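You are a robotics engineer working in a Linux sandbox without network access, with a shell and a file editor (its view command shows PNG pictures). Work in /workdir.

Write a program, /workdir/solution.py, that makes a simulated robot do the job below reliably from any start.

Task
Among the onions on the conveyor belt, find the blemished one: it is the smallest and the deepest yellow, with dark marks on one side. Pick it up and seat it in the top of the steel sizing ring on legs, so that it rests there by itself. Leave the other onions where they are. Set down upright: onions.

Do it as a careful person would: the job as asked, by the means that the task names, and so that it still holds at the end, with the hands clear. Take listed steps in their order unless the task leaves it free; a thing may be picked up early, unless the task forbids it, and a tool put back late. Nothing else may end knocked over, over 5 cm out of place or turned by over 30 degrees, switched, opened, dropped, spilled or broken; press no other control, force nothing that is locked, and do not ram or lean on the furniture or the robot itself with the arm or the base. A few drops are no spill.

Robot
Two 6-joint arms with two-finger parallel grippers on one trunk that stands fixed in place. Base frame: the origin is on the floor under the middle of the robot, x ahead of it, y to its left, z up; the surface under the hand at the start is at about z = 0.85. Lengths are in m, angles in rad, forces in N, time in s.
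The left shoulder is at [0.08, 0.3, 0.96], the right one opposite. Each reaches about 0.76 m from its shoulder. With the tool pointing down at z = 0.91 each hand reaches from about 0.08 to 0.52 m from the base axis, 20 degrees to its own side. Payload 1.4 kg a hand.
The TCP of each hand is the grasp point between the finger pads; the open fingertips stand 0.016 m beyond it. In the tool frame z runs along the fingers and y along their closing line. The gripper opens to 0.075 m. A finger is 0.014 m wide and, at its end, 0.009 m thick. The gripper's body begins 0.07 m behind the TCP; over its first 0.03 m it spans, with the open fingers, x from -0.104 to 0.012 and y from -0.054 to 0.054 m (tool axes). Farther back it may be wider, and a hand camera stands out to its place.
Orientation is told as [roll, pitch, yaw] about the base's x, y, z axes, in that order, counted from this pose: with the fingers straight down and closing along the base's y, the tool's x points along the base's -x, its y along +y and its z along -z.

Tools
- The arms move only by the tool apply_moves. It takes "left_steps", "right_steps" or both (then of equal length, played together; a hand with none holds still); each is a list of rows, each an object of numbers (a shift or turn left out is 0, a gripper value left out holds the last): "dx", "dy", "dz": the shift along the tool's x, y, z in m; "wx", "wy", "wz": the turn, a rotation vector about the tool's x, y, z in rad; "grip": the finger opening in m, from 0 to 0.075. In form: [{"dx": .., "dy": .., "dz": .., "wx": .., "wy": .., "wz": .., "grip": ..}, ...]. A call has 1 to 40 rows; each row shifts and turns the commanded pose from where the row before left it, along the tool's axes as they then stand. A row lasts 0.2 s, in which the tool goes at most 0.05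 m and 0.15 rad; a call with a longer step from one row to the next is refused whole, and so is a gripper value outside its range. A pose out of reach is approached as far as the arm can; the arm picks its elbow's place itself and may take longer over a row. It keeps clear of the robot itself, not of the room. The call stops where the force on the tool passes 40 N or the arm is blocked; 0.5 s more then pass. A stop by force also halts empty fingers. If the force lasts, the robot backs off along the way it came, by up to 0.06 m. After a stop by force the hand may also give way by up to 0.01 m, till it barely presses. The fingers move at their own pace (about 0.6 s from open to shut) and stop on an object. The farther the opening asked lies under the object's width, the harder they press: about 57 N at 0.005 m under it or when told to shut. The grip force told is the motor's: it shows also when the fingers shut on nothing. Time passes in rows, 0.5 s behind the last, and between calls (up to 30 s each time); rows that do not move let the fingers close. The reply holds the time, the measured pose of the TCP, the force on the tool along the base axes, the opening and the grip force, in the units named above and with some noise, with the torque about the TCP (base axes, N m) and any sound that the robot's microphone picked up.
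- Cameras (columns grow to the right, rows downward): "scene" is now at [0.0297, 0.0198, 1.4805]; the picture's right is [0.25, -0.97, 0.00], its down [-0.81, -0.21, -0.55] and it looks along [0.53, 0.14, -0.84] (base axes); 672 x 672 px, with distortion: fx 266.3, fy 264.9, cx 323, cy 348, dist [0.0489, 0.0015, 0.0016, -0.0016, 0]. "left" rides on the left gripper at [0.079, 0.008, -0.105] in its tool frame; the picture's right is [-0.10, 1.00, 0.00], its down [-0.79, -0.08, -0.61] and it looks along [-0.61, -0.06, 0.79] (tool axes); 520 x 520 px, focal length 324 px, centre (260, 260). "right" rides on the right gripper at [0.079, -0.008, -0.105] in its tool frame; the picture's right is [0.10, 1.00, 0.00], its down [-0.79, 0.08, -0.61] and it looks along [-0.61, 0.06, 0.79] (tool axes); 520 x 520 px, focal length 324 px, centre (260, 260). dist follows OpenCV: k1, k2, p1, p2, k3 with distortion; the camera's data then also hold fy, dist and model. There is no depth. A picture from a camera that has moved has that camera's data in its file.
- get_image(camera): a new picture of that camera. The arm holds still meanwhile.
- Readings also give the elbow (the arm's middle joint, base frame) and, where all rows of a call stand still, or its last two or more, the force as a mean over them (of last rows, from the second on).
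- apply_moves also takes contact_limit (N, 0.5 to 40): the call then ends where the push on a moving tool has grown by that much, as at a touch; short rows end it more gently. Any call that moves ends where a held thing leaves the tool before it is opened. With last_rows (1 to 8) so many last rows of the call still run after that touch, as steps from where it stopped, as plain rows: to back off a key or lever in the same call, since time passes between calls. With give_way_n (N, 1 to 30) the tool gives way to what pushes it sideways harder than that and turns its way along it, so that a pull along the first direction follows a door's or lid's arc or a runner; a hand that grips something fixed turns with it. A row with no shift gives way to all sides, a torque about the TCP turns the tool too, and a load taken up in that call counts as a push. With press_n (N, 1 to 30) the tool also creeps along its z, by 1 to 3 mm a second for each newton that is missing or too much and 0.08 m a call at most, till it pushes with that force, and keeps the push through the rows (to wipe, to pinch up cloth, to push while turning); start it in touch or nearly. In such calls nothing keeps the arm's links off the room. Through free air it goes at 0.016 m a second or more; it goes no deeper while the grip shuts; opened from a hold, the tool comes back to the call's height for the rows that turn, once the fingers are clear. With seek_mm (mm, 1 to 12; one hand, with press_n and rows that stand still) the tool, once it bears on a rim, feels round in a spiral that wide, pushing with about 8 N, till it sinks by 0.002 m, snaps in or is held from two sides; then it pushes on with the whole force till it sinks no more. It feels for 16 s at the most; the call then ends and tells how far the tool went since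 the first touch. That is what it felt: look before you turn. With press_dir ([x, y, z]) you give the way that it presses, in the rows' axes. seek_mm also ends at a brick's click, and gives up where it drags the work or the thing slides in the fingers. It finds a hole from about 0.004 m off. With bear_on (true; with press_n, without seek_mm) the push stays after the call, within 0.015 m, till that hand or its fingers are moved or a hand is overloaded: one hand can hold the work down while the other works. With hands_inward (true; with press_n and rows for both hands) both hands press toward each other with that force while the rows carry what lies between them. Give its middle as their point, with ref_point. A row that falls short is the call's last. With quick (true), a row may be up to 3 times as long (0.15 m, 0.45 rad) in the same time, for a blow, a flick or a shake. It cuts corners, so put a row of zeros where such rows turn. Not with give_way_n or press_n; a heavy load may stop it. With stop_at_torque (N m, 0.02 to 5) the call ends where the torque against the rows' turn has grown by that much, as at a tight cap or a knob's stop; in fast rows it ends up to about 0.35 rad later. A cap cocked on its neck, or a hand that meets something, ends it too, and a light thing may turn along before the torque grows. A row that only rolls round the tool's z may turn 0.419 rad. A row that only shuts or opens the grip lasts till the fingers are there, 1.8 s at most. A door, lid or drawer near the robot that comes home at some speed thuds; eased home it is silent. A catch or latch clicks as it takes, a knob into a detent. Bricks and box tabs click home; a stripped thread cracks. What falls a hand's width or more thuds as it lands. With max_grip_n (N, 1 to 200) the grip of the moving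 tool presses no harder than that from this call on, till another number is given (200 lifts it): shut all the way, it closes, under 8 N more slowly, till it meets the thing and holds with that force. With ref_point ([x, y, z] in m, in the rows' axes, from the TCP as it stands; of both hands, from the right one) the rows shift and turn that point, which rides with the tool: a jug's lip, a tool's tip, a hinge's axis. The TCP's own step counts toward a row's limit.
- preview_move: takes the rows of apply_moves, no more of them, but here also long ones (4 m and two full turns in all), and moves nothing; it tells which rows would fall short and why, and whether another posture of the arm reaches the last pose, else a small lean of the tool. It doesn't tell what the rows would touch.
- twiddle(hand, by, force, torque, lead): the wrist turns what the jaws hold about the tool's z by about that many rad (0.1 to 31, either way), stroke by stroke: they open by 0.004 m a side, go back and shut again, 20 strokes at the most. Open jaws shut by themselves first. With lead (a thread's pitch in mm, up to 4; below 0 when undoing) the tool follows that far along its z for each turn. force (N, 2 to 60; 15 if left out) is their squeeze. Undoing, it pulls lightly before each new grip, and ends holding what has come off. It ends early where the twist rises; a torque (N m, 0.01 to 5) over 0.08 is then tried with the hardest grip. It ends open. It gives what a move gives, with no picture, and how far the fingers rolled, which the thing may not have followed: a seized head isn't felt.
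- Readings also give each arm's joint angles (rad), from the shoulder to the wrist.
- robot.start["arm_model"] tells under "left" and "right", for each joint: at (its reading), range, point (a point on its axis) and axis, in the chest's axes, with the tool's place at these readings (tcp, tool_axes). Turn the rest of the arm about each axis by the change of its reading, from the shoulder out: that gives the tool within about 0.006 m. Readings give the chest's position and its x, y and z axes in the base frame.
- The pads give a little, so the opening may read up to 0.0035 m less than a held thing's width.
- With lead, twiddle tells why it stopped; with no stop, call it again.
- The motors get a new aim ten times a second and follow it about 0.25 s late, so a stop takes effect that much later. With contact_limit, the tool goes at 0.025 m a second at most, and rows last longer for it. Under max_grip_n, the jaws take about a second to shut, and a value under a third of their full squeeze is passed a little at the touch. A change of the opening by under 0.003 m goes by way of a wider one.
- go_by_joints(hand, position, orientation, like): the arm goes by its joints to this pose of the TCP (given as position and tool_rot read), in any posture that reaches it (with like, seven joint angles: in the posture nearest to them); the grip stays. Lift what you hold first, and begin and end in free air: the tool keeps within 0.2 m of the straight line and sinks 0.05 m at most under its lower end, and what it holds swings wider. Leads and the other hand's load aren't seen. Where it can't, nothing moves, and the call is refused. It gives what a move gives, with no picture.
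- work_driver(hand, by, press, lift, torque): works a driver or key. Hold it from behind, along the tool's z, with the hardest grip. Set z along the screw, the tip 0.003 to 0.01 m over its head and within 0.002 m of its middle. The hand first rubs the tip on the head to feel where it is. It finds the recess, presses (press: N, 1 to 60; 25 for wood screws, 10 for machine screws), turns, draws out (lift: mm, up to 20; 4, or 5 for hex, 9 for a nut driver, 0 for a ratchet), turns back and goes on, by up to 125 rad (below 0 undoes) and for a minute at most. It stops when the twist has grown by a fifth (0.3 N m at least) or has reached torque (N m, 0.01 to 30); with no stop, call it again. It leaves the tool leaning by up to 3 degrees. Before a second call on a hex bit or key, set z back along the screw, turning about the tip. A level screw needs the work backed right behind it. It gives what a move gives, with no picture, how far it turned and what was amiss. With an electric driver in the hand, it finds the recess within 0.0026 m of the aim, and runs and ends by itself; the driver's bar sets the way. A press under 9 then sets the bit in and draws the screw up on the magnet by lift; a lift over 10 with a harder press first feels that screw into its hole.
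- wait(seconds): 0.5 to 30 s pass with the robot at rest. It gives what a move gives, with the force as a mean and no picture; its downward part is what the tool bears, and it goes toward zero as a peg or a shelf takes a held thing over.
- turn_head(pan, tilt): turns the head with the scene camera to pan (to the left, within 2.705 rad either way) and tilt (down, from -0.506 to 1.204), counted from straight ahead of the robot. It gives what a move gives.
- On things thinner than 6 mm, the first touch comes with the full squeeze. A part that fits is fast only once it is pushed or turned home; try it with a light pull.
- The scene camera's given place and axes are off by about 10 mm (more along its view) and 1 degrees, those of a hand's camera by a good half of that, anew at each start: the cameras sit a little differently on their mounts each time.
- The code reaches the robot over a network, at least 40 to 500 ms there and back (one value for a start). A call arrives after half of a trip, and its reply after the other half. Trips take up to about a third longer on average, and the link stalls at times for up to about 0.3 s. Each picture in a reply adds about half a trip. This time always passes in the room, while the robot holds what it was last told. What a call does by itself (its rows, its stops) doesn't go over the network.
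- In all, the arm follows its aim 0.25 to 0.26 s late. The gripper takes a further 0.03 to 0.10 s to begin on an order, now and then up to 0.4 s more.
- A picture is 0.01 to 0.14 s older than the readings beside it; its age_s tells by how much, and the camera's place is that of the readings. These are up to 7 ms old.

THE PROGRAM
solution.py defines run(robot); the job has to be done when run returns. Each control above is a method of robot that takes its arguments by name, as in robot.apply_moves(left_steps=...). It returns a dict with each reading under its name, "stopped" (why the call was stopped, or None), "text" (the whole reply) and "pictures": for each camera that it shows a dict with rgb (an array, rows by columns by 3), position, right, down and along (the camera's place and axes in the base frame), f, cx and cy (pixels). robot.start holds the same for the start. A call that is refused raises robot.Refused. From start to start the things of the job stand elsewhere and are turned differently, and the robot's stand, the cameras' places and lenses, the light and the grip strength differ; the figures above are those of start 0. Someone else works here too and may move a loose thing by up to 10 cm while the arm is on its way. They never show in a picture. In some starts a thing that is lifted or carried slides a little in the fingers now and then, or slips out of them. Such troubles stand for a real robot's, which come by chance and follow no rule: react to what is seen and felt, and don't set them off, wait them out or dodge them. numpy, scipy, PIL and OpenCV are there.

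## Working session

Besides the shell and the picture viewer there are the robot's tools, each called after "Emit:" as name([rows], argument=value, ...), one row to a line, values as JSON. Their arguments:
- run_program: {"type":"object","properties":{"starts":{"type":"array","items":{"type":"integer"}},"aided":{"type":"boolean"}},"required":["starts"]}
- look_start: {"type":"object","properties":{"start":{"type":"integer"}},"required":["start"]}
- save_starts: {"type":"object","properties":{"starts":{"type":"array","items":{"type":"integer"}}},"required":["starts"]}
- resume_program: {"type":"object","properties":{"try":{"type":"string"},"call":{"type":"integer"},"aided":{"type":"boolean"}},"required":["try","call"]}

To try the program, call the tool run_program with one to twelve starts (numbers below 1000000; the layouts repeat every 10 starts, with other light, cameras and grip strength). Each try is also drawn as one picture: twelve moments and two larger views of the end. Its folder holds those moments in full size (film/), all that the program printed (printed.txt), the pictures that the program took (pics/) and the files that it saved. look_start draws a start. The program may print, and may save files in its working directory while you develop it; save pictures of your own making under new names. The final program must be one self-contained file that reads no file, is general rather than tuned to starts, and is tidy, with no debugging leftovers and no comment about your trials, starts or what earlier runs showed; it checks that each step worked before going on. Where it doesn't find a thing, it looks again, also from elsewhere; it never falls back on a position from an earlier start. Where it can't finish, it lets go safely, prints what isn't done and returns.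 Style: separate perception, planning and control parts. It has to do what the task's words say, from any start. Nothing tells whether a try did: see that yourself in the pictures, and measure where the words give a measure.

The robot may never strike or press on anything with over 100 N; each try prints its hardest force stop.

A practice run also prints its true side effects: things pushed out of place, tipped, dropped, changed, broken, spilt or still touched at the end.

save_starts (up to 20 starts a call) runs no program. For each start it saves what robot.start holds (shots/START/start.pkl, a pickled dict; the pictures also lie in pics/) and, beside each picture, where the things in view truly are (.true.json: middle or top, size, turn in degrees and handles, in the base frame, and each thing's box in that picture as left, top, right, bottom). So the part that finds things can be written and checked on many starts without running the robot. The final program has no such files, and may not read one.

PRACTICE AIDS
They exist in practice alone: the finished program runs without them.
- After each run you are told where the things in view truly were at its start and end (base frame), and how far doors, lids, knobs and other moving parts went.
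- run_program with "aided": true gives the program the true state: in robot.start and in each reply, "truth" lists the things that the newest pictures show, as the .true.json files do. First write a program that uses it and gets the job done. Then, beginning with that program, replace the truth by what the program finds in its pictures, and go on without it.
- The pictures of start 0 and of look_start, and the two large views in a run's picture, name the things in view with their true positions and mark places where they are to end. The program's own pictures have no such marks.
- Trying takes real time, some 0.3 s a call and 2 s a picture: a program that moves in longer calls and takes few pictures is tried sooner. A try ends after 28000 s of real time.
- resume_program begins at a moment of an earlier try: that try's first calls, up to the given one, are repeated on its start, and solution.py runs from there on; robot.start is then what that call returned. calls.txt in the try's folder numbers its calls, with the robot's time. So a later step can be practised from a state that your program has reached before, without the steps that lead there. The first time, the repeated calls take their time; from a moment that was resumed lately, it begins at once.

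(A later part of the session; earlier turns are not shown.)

View /workdir/runs/018_start1411/film.png

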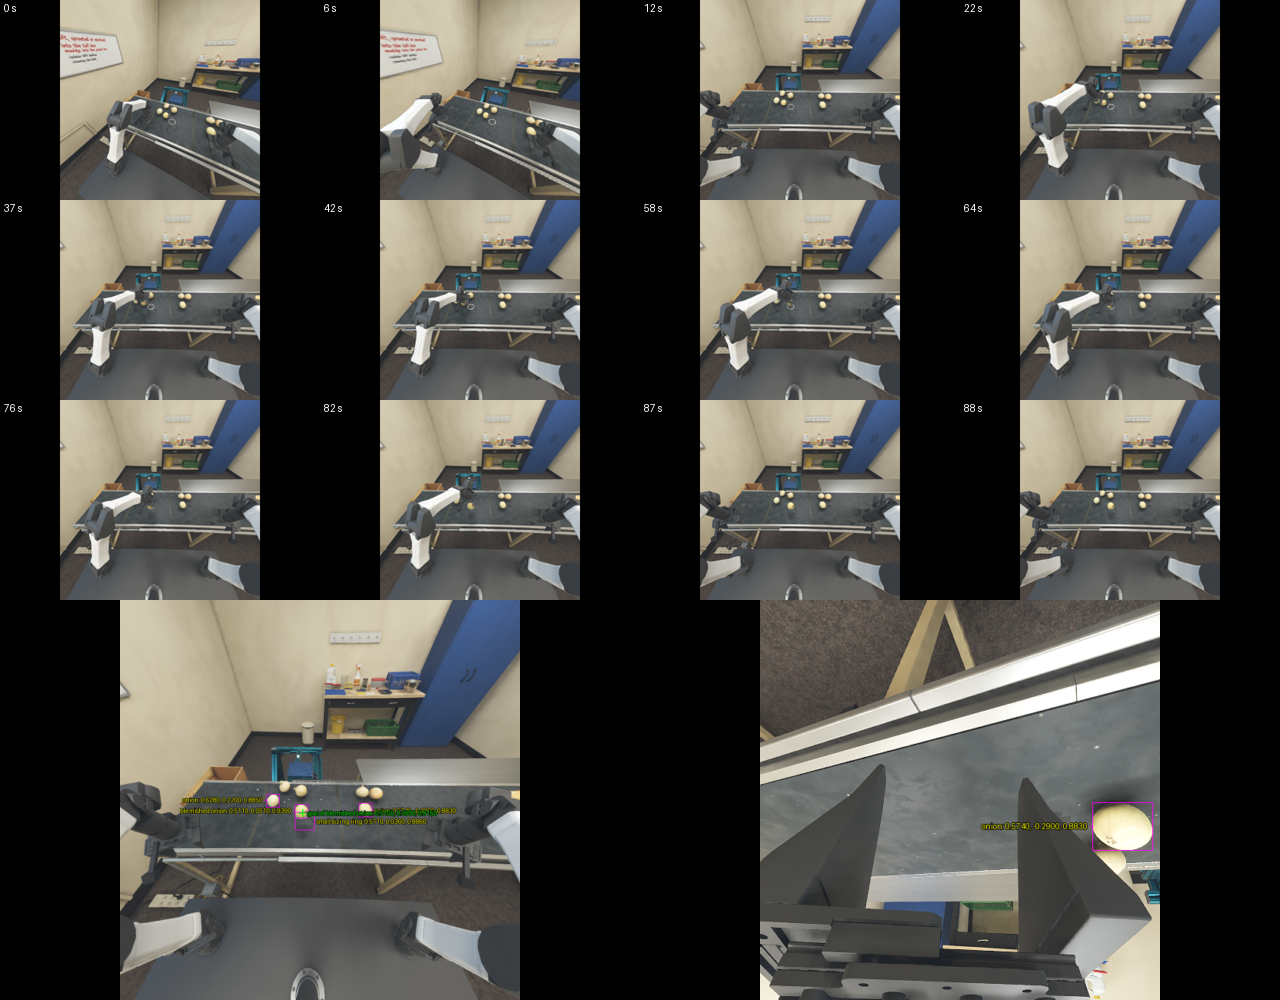

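```bash
cd /workdir/runs; ls 018_start1411 018_start1411/film; ls 018_start1411/pics | tail -8
```

```text
018_start1411:
calls.txt
film
film.png
pics
printed.txt
solution.py

018_start1411/film:
00_0s.png
01_6s.png
02_12s.png
03_22s.png
04_37s.png
05_42s.png
06_58s.png
07_64s.png
08_76s.png
09_82s.png
10_87s.png
11_88s.png
035_left.json
035_left.png
040_left.json
040_left.png
054_left.json
054_left.png
058_scene.json
058_scene.png
```

```bash
cd /workdir/dev; cat > mos.py <<'E'
import sys,glob,cv2,numpy as np
T=[]
for d in sorted(glob.glob('/workdir/runs/%s_*'%sys.argv[1])):
    f=[p for p in sorted(glob.glob(d+'/pics/*.png')) if 'scene' not in p][-1]
    im=cv2.resize(cv2.imread(f)[0:330,95:425],(280,280),interpolation=cv2.INTER_AREA)[::-1,::-1].copy()
    cv2.putText(im,d.split('start')[1],(4,18),0,0.6,(0,0,255),2);T.append(im)
n=5 if len(T)<=10 else 6
while len(T)%n:T.append(T[0]*0)
cv2.imwrite('/tmp/a.png',np.vstack([np.hstack(T[i:i+n]) for i in range(0,len(T),n)]))
E
python mos.py 018
```

```text
(no output)
```

View /tmp/a.png

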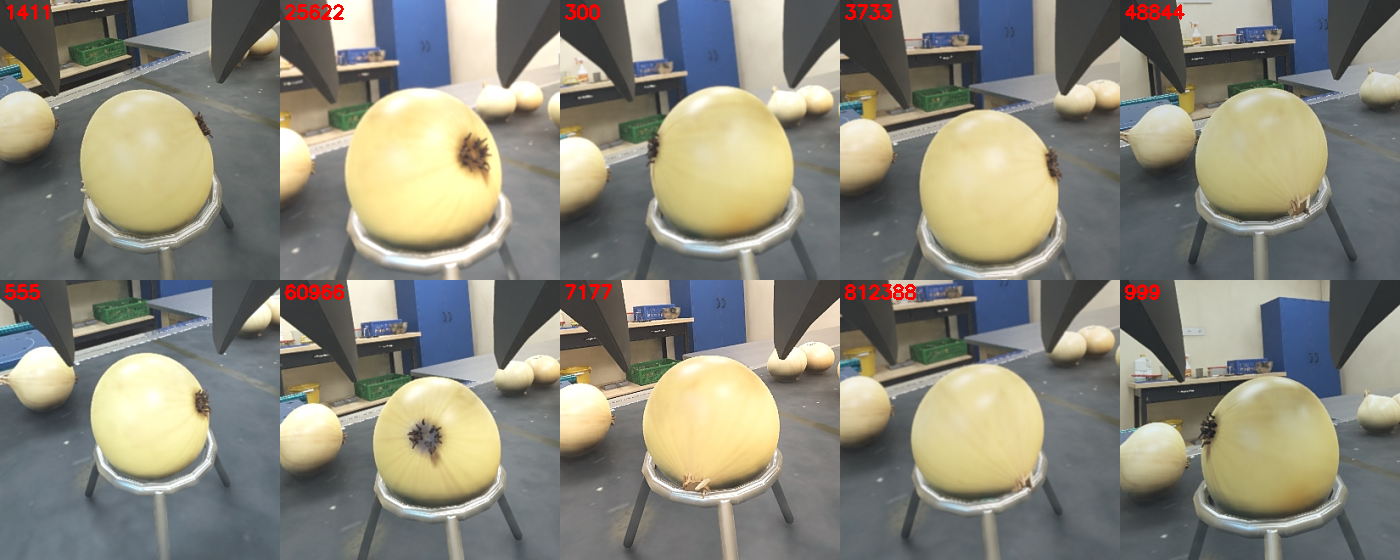

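Emit:
run_program(starts=[514290,73051,9862,160473,33184,702395,4416,281507,65938,847019,19341,552689])

```text
start 514290: the program ran to its end; ended at 87 s after 43 calls; force stops 0; side effects: none; picture: runs/019_start514290/film.png
truly, at the start (base frame, m): blemished onion middle [0.706, 0.265, 0.882], turned 176.0 degrees; small sizing ring top [0.51, 0.0, 0.915], turned 0.0 degrees; onion middle [0.574, -0.34, 0.883], turned 0.0 degrees; onion middle [0.628, 0.17, 0.885], turned 0.0 degrees; small sizing ring middle [0.511, -0.014, 0.886], turned 0.0 degrees; onion middle [0.716, -0.354, 0.886], turned 0.0 degrees; onion middle [0.708, -0.433, 0.881], turned 0.0 degrees; onion middle [0.759, 0.123, 0.881], turned 0.0 degrees; onion middle [0.715, 0.024, 0.887], turned 0.0 degrees
truly, at the end (base frame, m): blemished onion middle [0.51, -0.001, 0.94], turned 171.0 degrees; small sizing ring top [0.51, 0.0, 0.915], turned 0.0 degrees; onion middle [0.574, -0.34, 0.883], turned 0.0 degrees; onion middle [0.628, 0.17, 0.885], turned 0.0 degrees; onion middle [0.708, -0.433, 0.881], turned 0.0 degrees
Done: the blemished onion rests in the ring.

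start 73051: the program ran to its end; ended at 72 s after 42 calls; force stops 0; side effects: none; picture: runs/019_start73051/film.png
truly, at the start (base frame, m): blemished onion middle [0.6, 0.136, 0.882], turned -7.0 degrees; small sizing ring top [0.51, 0.05, 0.915], turned 0.0 degrees; onion middle [0.574, -0.29, 0.883], turned 0.0 degrees; onion middle [0.628, 0.22, 0.885], turned 0.0 degrees; small sizing ring middle [0.511, 0.036, 0.886], turned 0.0 degrees; onion middle [0.716, -0.304, 0.886], turned 0.0 degrees; onion middle [0.708, -0.383, 0.881], turned 0.0 degrees; onion middle [0.759, 0.173, 0.881], turned 0.0 degrees; onion middle [0.715, 0.074, 0.887], turned 0.0 degrees
truly, at the end (base frame, m): blemished onion middle [0.512, 0.051, 0.94], turned -24.0 degrees; small sizing ring top [0.51, 0.05, 0.915], turned 0.0 degrees; onion middle [0.574, -0.29, 0.883], turned 0.0 degrees; onion middle [0.628, 0.22, 0.885], turned 0.0 degrees; small sizing ring middle [0.511, 0.036, 0.886], turned 0.0 degrees
Done: the blemished onion rests in the ring.

start 9862: the program ran to its end; ended at 95 s after 44 calls; force stops 0; side effects: none; picture: runs/019_start9862/film.png
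truly, at the start (base frame, m): blemished onion middle [0.617, -0.008, 0.882], turned -100.0 degrees; small sizing ring top [0.51, -0.05, 0.915], turned 0.0 degrees; small sizing ring middle [0.511, -0.064, 0.886], turned 0.0 degrees; onion middle [0.628, 0.12, 0.885], turned 0.0 degrees; onion middle [0.716, -0.404, 0.886], turned 0.0 degrees; onion middle [0.708, -0.483, 0.881], turned 0.0 degrees; onion middle [0.715, -0.026, 0.887], turned 0.0 degrees; onion middle [0.759, 0.073, 0.881], turned 0.0 degrees
truly, at the end (base frame, m): blemished onion middle [0.511, -0.051, 0.939], turned -79.0 degrees; small sizing ring top [0.51, -0.05, 0.915], turned 0.0 degrees; onion middle [0.574, -0.39, 0.883], turned 0.0 degrees; small sizing ring middle [0.511, -0.064, 0.886], turned 0.0 degrees
Done: the blemished onion rests in the ring.

start 160473: the program ran to its end; ended at 84 s after 42 calls; force stops 0; side effects: none; picture: runs/019_start160473/film.png
truly, at the start (base frame, m): blemished onion middle [0.618, 0.083, 0.882], turned -8.0 degrees; small sizing ring top [0.51, 0.0, 0.915], turned 0.0 degrees; onion middle [0.574, -0.34, 0.883], turned 0.0 degrees; onion middle [0.628, 0.17, 0.885], turned 0.0 degrees; small sizing ring middle [0.511, -0.014, 0.886], turned 0.0 degrees; onion middle [0.716, -0.354, 0.886], turned 0.0 degrees; onion middle [0.759, 0.123, 0.881], turned 0.0 degrees; onion middle [0.715, 0.024, 0.887], turned 0.0 degrees
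truly, at the end (base frame, m): blemished onion middle [0.511, 0.001, 0.939], turned -39.0 degrees; small sizing ring top [0.51, 0.0, 0.915], turned 0.0 degrees; onion middle [0.574, -0.34, 0.883], turned 0.0 degrees; onion middle [0.708, -0.433, 0.881], turned 0.0 degrees; onion middle [0.628, 0.17, 0.885], turned 0.0 degrees
Done: the blemished onion rests in the ring.

start 33184: the program ran to its end; ended at 94 s after 44 calls; force stops 0; side effects: none; picture: runs/019_start33184/film.png
truly, at the start (base frame, m): blemished onion middle [0.583, 0.166, 0.882], turned 73.0 degrees; small sizing ring top [0.56, 0.05, 0.915], turned 0.0 degrees; onion middle [0.624, -0.29, 0.883], turned 0.0 degrees; onion middle [0.678, 0.22, 0.885], turned 0.0 degrees; small sizing ring middle [0.561, 0.036, 0.886], turned 0.0 degrees; onion middle [0.766, -0.304, 0.886], turned 0.0 degrees; onion middle [0.758, -0.383, 0.881], turned 0.0 degrees; onion middle [0.809, 0.173, 0.881], turned 0.0 degrees; onion middle [0.765, 0.074, 0.887], turned 0.0 degrees
truly, at the end (base frame, m): blemished onion middle [0.559, 0.05, 0.94], turned 94.0 degrees; small sizing ring top [0.56, 0.05, 0.915], turned 0.0 degrees; onion middle [0.624, -0.29, 0.883], turned 0.0 degrees
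Done: the blemished onion rests in the ring.

start 702395: the program ran to its end; ended at 94 s after 46 calls; force stops 0; side effects: none; picture: runs/019_start702395/film.png
truly, at the start (base frame, m): blemished onion middle [0.588, 0.134, 0.882], turned 0.0 degrees; small sizing ring top [0.51, 0.05, 0.915], turned 0.0 degrees; onion middle [0.574, -0.29, 0.883], turned 0.0 degrees; onion middle [0.628, 0.22, 0.885], turned 0.0 degrees; small sizing ring middle [0.511, 0.036, 0.886], turned 0.0 degrees; onion middle [0.716, -0.304, 0.886], turned 0.0 degrees; onion middle [0.708, -0.383, 0.881], turned 0.0 degrees; onion middle [0.759, 0.173, 0.881], turned 0.0 degrees; onion middle [0.715, 0.074, 0.887], turned 0.0 degrees
truly, at the end (base frame, m): blemished onion middle [0.511, 0.051, 0.94], turned -40.0 degrees; small sizing ring top [0.51, 0.05, 0.915], turned 0.0 degrees; onion middle [0.574, -0.29, 0.883], turned 0.0 degrees; onion middle [0.628, 0.22, 0.885], turned 0.0 degrees; small sizing ring middle [0.511, 0.036, 0.886], turned 0.0 degrees; onion middle [0.708, -0.383, 0.881], turned 0.0 degrees
Done: the blemished onion rests in the ring.

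start 4416: the program ran to its end; ended at 86 s after 39 calls; force stops 0; side effects: none; picture: runs/019_start4416/film.png
truly, at the start (base frame, m): blemished onion middle [0.671, 0.081, 0.882], turned -91.0 degrees; small sizing ring top [0.56, 0.0, 0.915], turned 0.0 degrees; onion middle [0.624, -0.34, 0.883], turned 0.0 degrees; onion middle [0.678, 0.17, 0.885], turned 0.0 degrees; small sizing ring middle [0.561, -0.014, 0.886], turned 0.0 degrees; onion middle [0.766, -0.354, 0.886], turned 0.0 degrees; onion middle [0.758, -0.433, 0.881], turned 0.0 degrees; onion middle [0.809, 0.123, 0.881], turned 0.0 degrees
truly, at the end (base frame, m): blemished onion middle [0.561, -0.001, 0.939], turned -122.0 degrees; small sizing ring top [0.56, 0.0, 0.915], turned 0.0 degrees; onion middle [0.624, -0.34, 0.883], turned 0.0 degrees
Done: the blemished onion rests in the ring.

start 281507: the program ran to its end; ended at 75 s after 41 calls; force stops 0; side effects: none; picture: runs/019_start281507/film.png
truly, at the start (base frame, m): blemished onion middle [0.62, 0.083, 0.882], turned 81.0 degrees; small sizing ring top [0.51, 0.0, 0.915], turned 0.0 degrees; onion middle [0.574, -0.34, 0.883], turned 0.0 degrees; onion middle [0.628, 0.17, 0.885], turned 0.0 degrees; small sizing ring middle [0.511, -0.014, 0.886], turned 0.0 degrees; onion middle [0.716, -0.354, 0.886], turned 0.0 degrees; onion middle [0.708, -0.433, 0.881], turned 0.0 degrees; onion middle [0.759, 0.123, 0.881], turned 0.0 degrees; onion middle [0.715, 0.024, 0.887], turned 0.0 degrees
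truly, at the end (base frame, m): blemished onion middle [0.51, 0.001, 0.94], turned 47.0 degrees; small sizing ring top [0.51, 0.0, 0.915], turned 0.0 degrees; onion middle [0.574, -0.34, 0.883], turned 0.0 degrees; onion middle [0.628, 0.17, 0.885], turned 0.0 degrees
Done: the blemished onion rests in the ring.

start 65938: the program ran to its end; ended at 72 s after 41 calls; force stops 0; side effects: none; picture: runs/019_start65938/film.png
truly, at the start (base frame, m): blemished onion middle [0.531, 0.12, 0.882], turned 78.0 degrees; small sizing ring top [0.51, 0.0, 0.915], turned 0.0 degrees; onion middle [0.574, -0.34, 0.883], turned 0.0 degrees; onion middle [0.628, 0.17, 0.885], turned 0.0 degrees; small sizing ring middle [0.511, -0.014, 0.886], turned 0.0 degrees; onion middle [0.716, -0.354, 0.886], turned 0.0 degrees; onion middle [0.759, 0.123, 0.881], turned 0.0 degrees; onion middle [0.715, 0.024, 0.887], turned 0.0 degrees
truly, at the end (base frame, m): blemished onion middle [0.509, 0.0, 0.94], turned 94.0 degrees; small sizing ring top [0.51, 0.0, 0.915], turned 0.0 degrees; onion middle [0.574, -0.34, 0.883], turned 0.0 degrees; onion middle [0.628, 0.17, 0.885], turned 0.0 degrees; onion middle [0.708, -0.433, 0.881], turned 0.0 degrees
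Done: the blemished onion rests in the ring.

start 847019: the program ran to its end; ended at 85 s after 43 calls; force stops 0; side effects: none; picture: runs/019_start847019/film.png
truly, at the start (base frame, m): blemished onion middle [0.75, 0.263, 0.882], turned -151.0 degrees; small sizing ring top [0.51, 0.05, 0.915], turned 0.0 degrees; onion middle [0.574, -0.29, 0.883], turned 0.0 degrees; onion middle [0.628, 0.22, 0.885], turned 0.0 degrees; small sizing ring middle [0.511, 0.036, 0.886], turned 0.0 degrees; onion middle [0.716, -0.304, 0.886], turned 0.0 degrees; onion middle [0.708, -0.383, 0.881], turned 0.0 degrees; onion middle [0.759, 0.173, 0.881], turned 0.0 degrees; onion middle [0.715, 0.074, 0.887], turned 0.0 degrees
truly, at the end (base frame, m): blemished onion middle [0.51, 0.049, 0.94], turned -171.0 degrees; small sizing ring top [0.51, 0.05, 0.915], turned 0.0 degrees; onion middle [0.574, -0.29, 0.883], turned 0.0 degrees; onion middle [0.628, 0.22, 0.885], turned 0.0 degrees; small sizing ring middle [0.511, 0.036, 0.886], turned 0.0 degrees; onion middle [0.708, -0.383, 0.881], turned 0.0 degrees
Done: the blemished onion rests in the ring.

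start 19341: the program ran to its end; ended at 92 s after 46 calls; force stops 0; side effects: none; picture: runs/019_start19341/film.png
truly, at the start (base frame, m): blemished onion middle [0.6, 0.136, 0.882], turned -7.0 degrees; small sizing ring top [0.51, 0.05, 0.915], turned 0.0 degrees; onion middle [0.574, -0.29, 0.883], turned 0.0 degrees; onion middle [0.628, 0.22, 0.885], turned 0.0 degrees; small sizing ring middle [0.511, 0.036, 0.886], turned 0.0 degrees; onion middle [0.716, -0.304, 0.886], turned 0.0 degrees; onion middle [0.708, -0.383, 0.881], turned 0.0 degrees; onion middle [0.759, 0.173, 0.881], turned 0.0 degrees; onion middle [0.715, 0.074, 0.887], turned 0.0 degrees
truly, at the end (base frame, m): blemished onion middle [0.512, 0.051, 0.94], turned -25.0 degrees; small sizing ring top [0.51, 0.05, 0.915], turned 0.0 degrees; onion middle [0.574, -0.29, 0.883], turned 0.0 degrees; onion middle [0.628, 0.22, 0.885], turned 0.0 degrees; small sizing ring middle [0.511, 0.036, 0.886], turned 0.0 degrees
Done: the blemished onion rests in the ring.

start 552689: the program ran to its end; ended at 83 s after 46 calls; force stops 0; side effects: none; picture: runs/019_start552689/film.png
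truly, at the start (base frame, m): blemished onion middle [0.75, 0.263, 0.882], turned -151.0 degrees; small sizing ring top [0.51, 0.05, 0.915], turned 0.0 degrees; onion middle [0.574, -0.29, 0.883], turned 0.0 degrees; onion middle [0.628, 0.22, 0.885], turned 0.0 degrees; small sizing ring middle [0.511, 0.036, 0.886], turned 0.0 degrees; onion middle [0.716, -0.304, 0.886], turned 0.0 degrees; onion middle [0.708, -0.383, 0.881], turned 0.0 degrees; onion middle [0.759, 0.173, 0.881], turned 0.0 degrees; onion middle [0.715, 0.074, 0.887], turned 0.0 degrees
truly, at the end (base frame, m): blemished onion middle [0.51, 0.048, 0.939], turned -171.0 degrees; small sizing ring top [0.51, 0.05, 0.915], turned 0.0 degrees; onion middle [0.574, -0.29, 0.883], turned 0.0 degrees; onion middle [0.628, 0.22, 0.885], turned 0.0 degrees; small sizing ring middle [0.511, 0.036, 0.886], turned 0.0 degrees
Done: the blemished onion rests in the ring.
```

```bash
cd /workdir; cmp solution.py dev/final_v1.py && echo same; cat > solution.py <<'E'
def run(robot):
    r = robot.get_image(camera="scene")
    print([(t["name"], t["tilt"]) for t in r["truth"] if t["name"].startswith("blem")])
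E
for d in runs/019_*; do echo $d $(tail -1 $d/calls.txt | cut -c1-60); done; cd dev; python mos.py 019
```

```text
same
runs/019_start160473 42 83.4 s get_image
runs/019_start19341 46 91.7 s get_image
runs/019_start281507 41 74.8 s get_image
runs/019_start33184 44 94.0 s get_image
runs/019_start4416 39 85.7 s get_image
runs/019_start514290 43 86.4 s get_image
runs/019_start552689 46 82.9 s get_image
runs/019_start65938 41 72.3 s get_image
runs/019_start702395 46 93.6 s get_image
runs/019_start73051 42 72.0 s get_image
runs/019_start847019 43 84.6 s get_image
runs/019_start9862 44 94.4 s get_image
```

View /tmp/a.png

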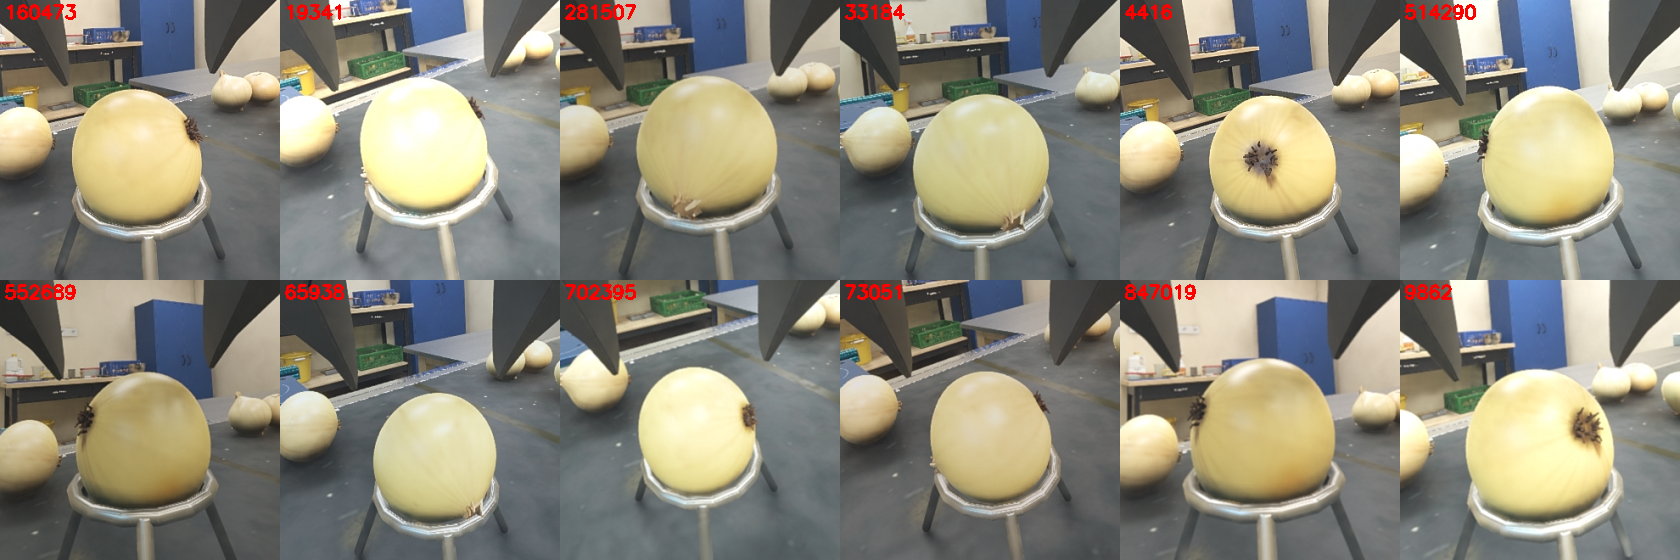

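Emit:
resume_program(try="019_start9862", call=44, aided=true)

```text
start 9862: the program ran to its end; ended at 94 s after 1 calls; force stops 0; side effects: none; picture: runs/020_start9862/film.png
truly, at the start (base frame, m): blemished onion middle [0.617, -0.008, 0.882], turned -100.0 degrees; small sizing ring top [0.51, -0.05, 0.915], turned 0.0 degrees; small sizing ring middle [0.511, -0.064, 0.886], turned 0.0 degrees; onion middle [0.628, 0.12, 0.885], turned 0.0 degrees; onion middle [0.716, -0.404, 0.886], turned 0.0 degrees; onion middle [0.708, -0.483, 0.881], turned 0.0 degrees; onion middle [0.715, -0.026, 0.887], turned 0.0 degrees; onion middle [0.759, 0.073, 0.881], turned 0.0 degrees
truly, at the end (base frame, m): blemished onion middle [0.512, -0.051, 0.939], turned -79.0 degrees; small sizing ring top [0.51, -0.05, 0.915], turned 0.0 degrees; onion middle [0.574, -0.39, 0.883], turned 0.0 degrees; small sizing ring middle [0.51, -0.065, 0.886], turned 0.0 degrees
[('blemished onion', 5)]
```

Emit:
resume_program(try="019_start160473", call=42, aided=true)

```text
start 160473: the program ran to its end; ended at 82 s after 1 calls; force stops 0; side effects: none; picture: runs/021_start160473/film.png
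truly, at the start (base frame, m): blemished onion middle [0.618, 0.083, 0.882], turned -8.0 degrees; small sizing ring top [0.51, 0.0, 0.915], turned 0.0 degrees; onion middle [0.574, -0.34, 0.883], turned 0.0 degrees; onion middle [0.628, 0.17, 0.885], turned 0.0 degrees; small sizing ring middle [0.511, -0.014, 0.886], turned 0.0 degrees; onion middle [0.716, -0.354, 0.886], turned 0.0 degrees; onion middle [0.759, 0.123, 0.881], turned 0.0 degrees; onion middle [0.715, 0.024, 0.887], turned 0.0 degrees
truly, at the end (base frame, m): blemished onion middle [0.512, 0.001, 0.939], turned -41.0 degrees; small sizing ring top [0.51, 0.0, 0.915], turned 0.0 degrees; onion middle [0.574, -0.34, 0.883], turned 0.0 degrees; onion middle [0.708, -0.433, 0.881], turned 0.0 degrees; onion middle [0.628, 0.17, 0.885], turned 0.0 degrees
[('blemished onion', 6)]
```

Emit:
resume_program(try="019_start33184", call=44, aided=true)

```text
start 33184: the program ran to its end; ended at 93 s after 1 calls; force stops 0; side effects: none; picture: runs/022_start33184/film.png
truly, at the start (base frame, m): blemished onion middle [0.583, 0.166, 0.882], turned 73.0 degrees; small sizing ring top [0.56, 0.05, 0.915], turned 0.0 degrees; onion middle [0.624, -0.29, 0.883], turned 0.0 degrees; onion middle [0.678, 0.22, 0.885], turned 0.0 degrees; small sizing ring middle [0.561, 0.036, 0.886], turned 0.0 degrees; onion middle [0.766, -0.304, 0.886], turned 0.0 degrees; onion middle [0.758, -0.383, 0.881], turned 0.0 degrees; onion middle [0.809, 0.173, 0.881], turned 0.0 degrees; onion middle [0.765, 0.074, 0.887], turned 0.0 degrees
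truly, at the end (base frame, m): blemished onion middle [0.559, 0.05, 0.94], turned 94.0 degrees; small sizing ring top [0.56, 0.05, 0.915], turned 0.0 degrees; onion middle [0.624, -0.29, 0.883], turned 0.0 degrees
[('blemished onion', 1)]
```

Emit:
resume_program(try="019_start702395", call=46, aided=true)

```text
start 702395: the program ran to its end; ended at 92 s after 1 calls; force stops 0; side effects: none; picture: runs/023_start702395/film.png
truly, at the start (base frame, m): blemished onion middle [0.588, 0.134, 0.882], turned 0.0 degrees; small sizing ring top [0.51, 0.05, 0.915], turned 0.0 degrees; onion middle [0.574, -0.29, 0.883], turned 0.0 degrees; onion middle [0.628, 0.22, 0.885], turned 0.0 degrees; small sizing ring middle [0.511, 0.036, 0.886], turned 0.0 degrees; onion middle [0.716, -0.304, 0.886], turned 0.0 degrees; onion middle [0.708, -0.383, 0.881], turned 0.0 degrees; onion middle [0.759, 0.173, 0.881], turned 0.0 degrees; onion middle [0.715, 0.074, 0.887], turned 0.0 degrees
truly, at the end (base frame, m): blemished onion middle [0.511, 0.05, 0.94], turned -40.0 degrees; small sizing ring top [0.51, 0.05, 0.915], turned 0.0 degrees; onion middle [0.574, -0.29, 0.883], turned 0.0 degrees; onion middle [0.628, 0.22, 0.885], turned 0.0 degrees; small sizing ring middle [0.511, 0.036, 0.886], turned 0.0 degrees; onion middle [0.708, -0.383, 0.881], turned 0.0 degrees
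[('blemished onion', 2)]
```

Emit:
resume_program(try="019_start4416", call=39, aided=true)

```text
start 4416: the program ran to its end; ended at 84 s after 1 calls; force stops 0; side effects: none; picture: runs/024_start4416/film.png
truly, at the start (base frame, m): blemished onion middle [0.671, 0.081, 0.882], turned -91.0 degrees; small sizing ring top [0.56, 0.0, 0.915], turned 0.0 degrees; onion middle [0.624, -0.34, 0.883], turned 0.0 degrees; onion middle [0.678, 0.17, 0.885], turned 0.0 degrees; small sizing ring middle [0.561, -0.014, 0.886], turned 0.0 degrees; onion middle [0.766, -0.354, 0.886], turned 0.0 degrees; onion middle [0.758, -0.433, 0.881], turned 0.0 degrees; onion middle [0.809, 0.123, 0.881], turned 0.0 degrees
truly, at the end (base frame, m): blemished onion middle [0.561, -0.001, 0.939], turned -122.0 degrees; small sizing ring top [0.56, 0.0, 0.915], turned 0.0 degrees; onion middle [0.624, -0.34, 0.883], turned 0.0 degrees
[('blemished onion', 3)]
```

Emit:
resume_program(try="019_start281507", call=41, aided=true)

```text
start 281507: the program ran to its end; ended at 75 s after 1 calls; force stops 0; side effects: none; picture: runs/025_start281507/film.png
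truly, at the start (base frame, m): blemished onion middle [0.62, 0.083, 0.882], turned 81.0 degrees; small sizing ring top [0.51, 0.0, 0.915], turned 0.0 degrees; onion middle [0.574, -0.34, 0.883], turned 0.0 degrees; onion middle [0.628, 0.17, 0.885], turned 0.0 degrees; small sizing ring middle [0.511, -0.014, 0.886], turned 0.0 degrees; onion middle [0.716, -0.354, 0.886], turned 0.0 degrees; onion middle [0.708, -0.433, 0.881], turned 0.0 degrees; onion middle [0.759, 0.123, 0.881], turned 0.0 degrees; onion middle [0.715, 0.024, 0.887], turned 0.0 degrees
truly, at the end (base frame, m): blemished onion middle [0.509, 0.001, 0.94], turned 49.0 degrees; small sizing ring top [0.51, 0.0, 0.915], turned 0.0 degrees; onion middle [0.574, -0.34, 0.883], turned 0.0 degrees; onion middle [0.628, 0.17, 0.885], turned 0.0 degrees
[('blemished onion', 0)]
```

Emit:
resume_program(try="019_start65938", call=41, aided=true)

```text
start 65938: the program ran to its end; ended at 73 s after 1 calls; force stops 0; side effects: none; picture: runs/026_start65938/film.png
truly, at the start (base frame, m): blemished onion middle [0.531, 0.12, 0.882], turned 78.0 degrees; small sizing ring top [0.51, 0.0, 0.915], turned 0.0 degrees; onion middle [0.574, -0.34, 0.883], turned 0.0 degrees; onion middle [0.628, 0.17, 0.885], turned 0.0 degrees; small sizing ring middle [0.511, -0.014, 0.886], turned 0.0 degrees; onion middle [0.716, -0.354, 0.886], turned 0.0 degrees; onion middle [0.759, 0.123, 0.881], turned 0.0 degrees; onion middle [0.715, 0.024, 0.887], turned 0.0 degrees
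truly, at the end (base frame, m): blemished onion middle [0.509, 0.0, 0.939], turned 95.0 degrees; small sizing ring top [0.51, 0.0, 0.915], turned 0.0 degrees; onion middle [0.574, -0.34, 0.883], turned 0.0 degrees; onion middle [0.628, 0.17, 0.885], turned 0.0 degrees; onion middle [0.708, -0.433, 0.881], turned 0.0 degrees
[('blemished onion', 2)]
```

Emit:
resume_program(try="019_start847019", call=43, aided=true)

```text
start 847019: the program ran to its end; ended at 83 s after 1 calls; force stops 0; side effects: none; picture: runs/027_start847019/film.png
truly, at the start (base frame, m): blemished onion middle [0.75, 0.263, 0.882], turned -151.0 degrees; small sizing ring top [0.51, 0.05, 0.915], turned 0.0 degrees; onion middle [0.574, -0.29, 0.883], turned 0.0 degrees; onion middle [0.628, 0.22, 0.885], turned 0.0 degrees; small sizing ring middle [0.511, 0.036, 0.886], turned 0.0 degrees; onion middle [0.716, -0.304, 0.886], turned 0.0 degrees; onion middle [0.708, -0.383, 0.881], turned 0.0 degrees; onion middle [0.759, 0.173, 0.881], turned 0.0 degrees; onion middle [0.715, 0.074, 0.887], turned 0.0 degrees
truly, at the end (base frame, m): blemished onion middle [0.51, 0.048, 0.939], turned -170.0 degrees; small sizing ring top [0.51, 0.05, 0.915], turned 0.0 degrees; onion middle [0.574, -0.29, 0.883], turned 0.0 degrees; onion middle [0.628, 0.22, 0.885], turned 0.0 degrees; small sizing ring middle [0.511, 0.036, 0.886], turned 0.0 degrees; onion middle [0.708, -0.383, 0.881], turned 0.0 degrees
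[('blemished onion', 3)]
```

Emit:
resume_program(try="019_start19341", call=46, aided=true)

```text
start 19341: the program ran to its end; ended at 90 s after 1 calls; force stops 0; side effects: none; picture: runs/028_start19341/film.png
truly, at the start (base frame, m): blemished onion middle [0.6, 0.136, 0.882], turned -7.0 degrees; small sizing ring top [0.51, 0.05, 0.915], turned 0.0 degrees; onion middle [0.574, -0.29, 0.883], turned 0.0 degrees; onion middle [0.628, 0.22, 0.885], turned 0.0 degrees; small sizing ring middle [0.511, 0.036, 0.886], turned 0.0 degrees; onion middle [0.716, -0.304, 0.886], turned 0.0 degrees; onion middle [0.708, -0.383, 0.881], turned 0.0 degrees; onion middle [0.759, 0.173, 0.881], turned 0.0 degrees; onion middle [0.715, 0.074, 0.887], turned 0.0 degrees
truly, at the end (base frame, m): blemished onion middle [0.511, 0.051, 0.94], turned -25.0 degrees; small sizing ring top [0.51, 0.05, 0.915], turned 0.0 degrees; onion middle [0.574, -0.29, 0.883], turned 0.0 degrees; onion middle [0.628, 0.22, 0.885], turned 0.0 degrees; small sizing ring middle [0.511, 0.036, 0.886], turned 0.0 degrees
[('blemished onion', 3)]
```

Emit:
resume_program(try="019_start552689", call=46, aided=true)

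```text
start 552689: the program ran to its end; ended at 82 s after 1 calls; force stops 0; side effects: none; picture: runs/029_start552689/film.png
truly, at the start (base frame, m): blemished onion middle [0.75, 0.263, 0.882], turned -151.0 degrees; small sizing ring top [0.51, 0.05, 0.915], turned 0.0 degrees; onion middle [0.574, -0.29, 0.883], turned 0.0 degrees; onion middle [0.628, 0.22, 0.885], turned 0.0 degrees; small sizing ring middle [0.511, 0.036, 0.886], turned 0.0 degrees; onion middle [0.716, -0.304, 0.886], turned 0.0 degrees; onion middle [0.708, -0.383, 0.881], turned 0.0 degrees; onion middle [0.759, 0.173, 0.881], turned 0.0 degrees; onion middle [0.715, 0.074, 0.887], turned 0.0 degrees
truly, at the end (base frame, m): blemished onion middle [0.51, 0.049, 0.94], turned -173.0 degrees; small sizing ring top [0.51, 0.05, 0.915], turned 0.0 degrees; onion middle [0.574, -0.29, 0.883], turned 0.0 degrees; onion middle [0.628, 0.22, 0.885], turned 0.0 degrees; small sizing ring middle [0.511, 0.036, 0.886], turned 0.0 degrees
[('blemished onion', 3)]
```

```bash
cd /workdir; cp dev/final_v1.py solution.py; cmp solution.py runs/019_start552689/solution.py && cmp solution.py runs/018_start300/solution.py && echo "identical to the tried file"; python -c "import solution; print(solution.run)"; rm -rf __pycache__; grep -nE "truth|trace\(|DEV|open\(|pickle" solution.py; grep -n "^# ---\|print(" solution.py; cat runs/01[89]_*/printed.txt | sort | uniq -c
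```

```text
identical to the tried file
<function run at 0x7fa7a380d260>
41:# ---------------------------------------------------------------- geometry
94:# -------------------------------------------------------------- perception
514:# ---------------------------------------------------------------- planning
730:# ----------------------------------------------------------------- control
890:                print(f"Setback: {setback}.")
902:                print(f"Setback: {setback}.")
1116:        print("Done: the blemished onion rests in the ring.")
1118:        print("Not done: the blemished onion is not seated in the ring.")
     22 Done: the blemished onion rests in the ring.
```

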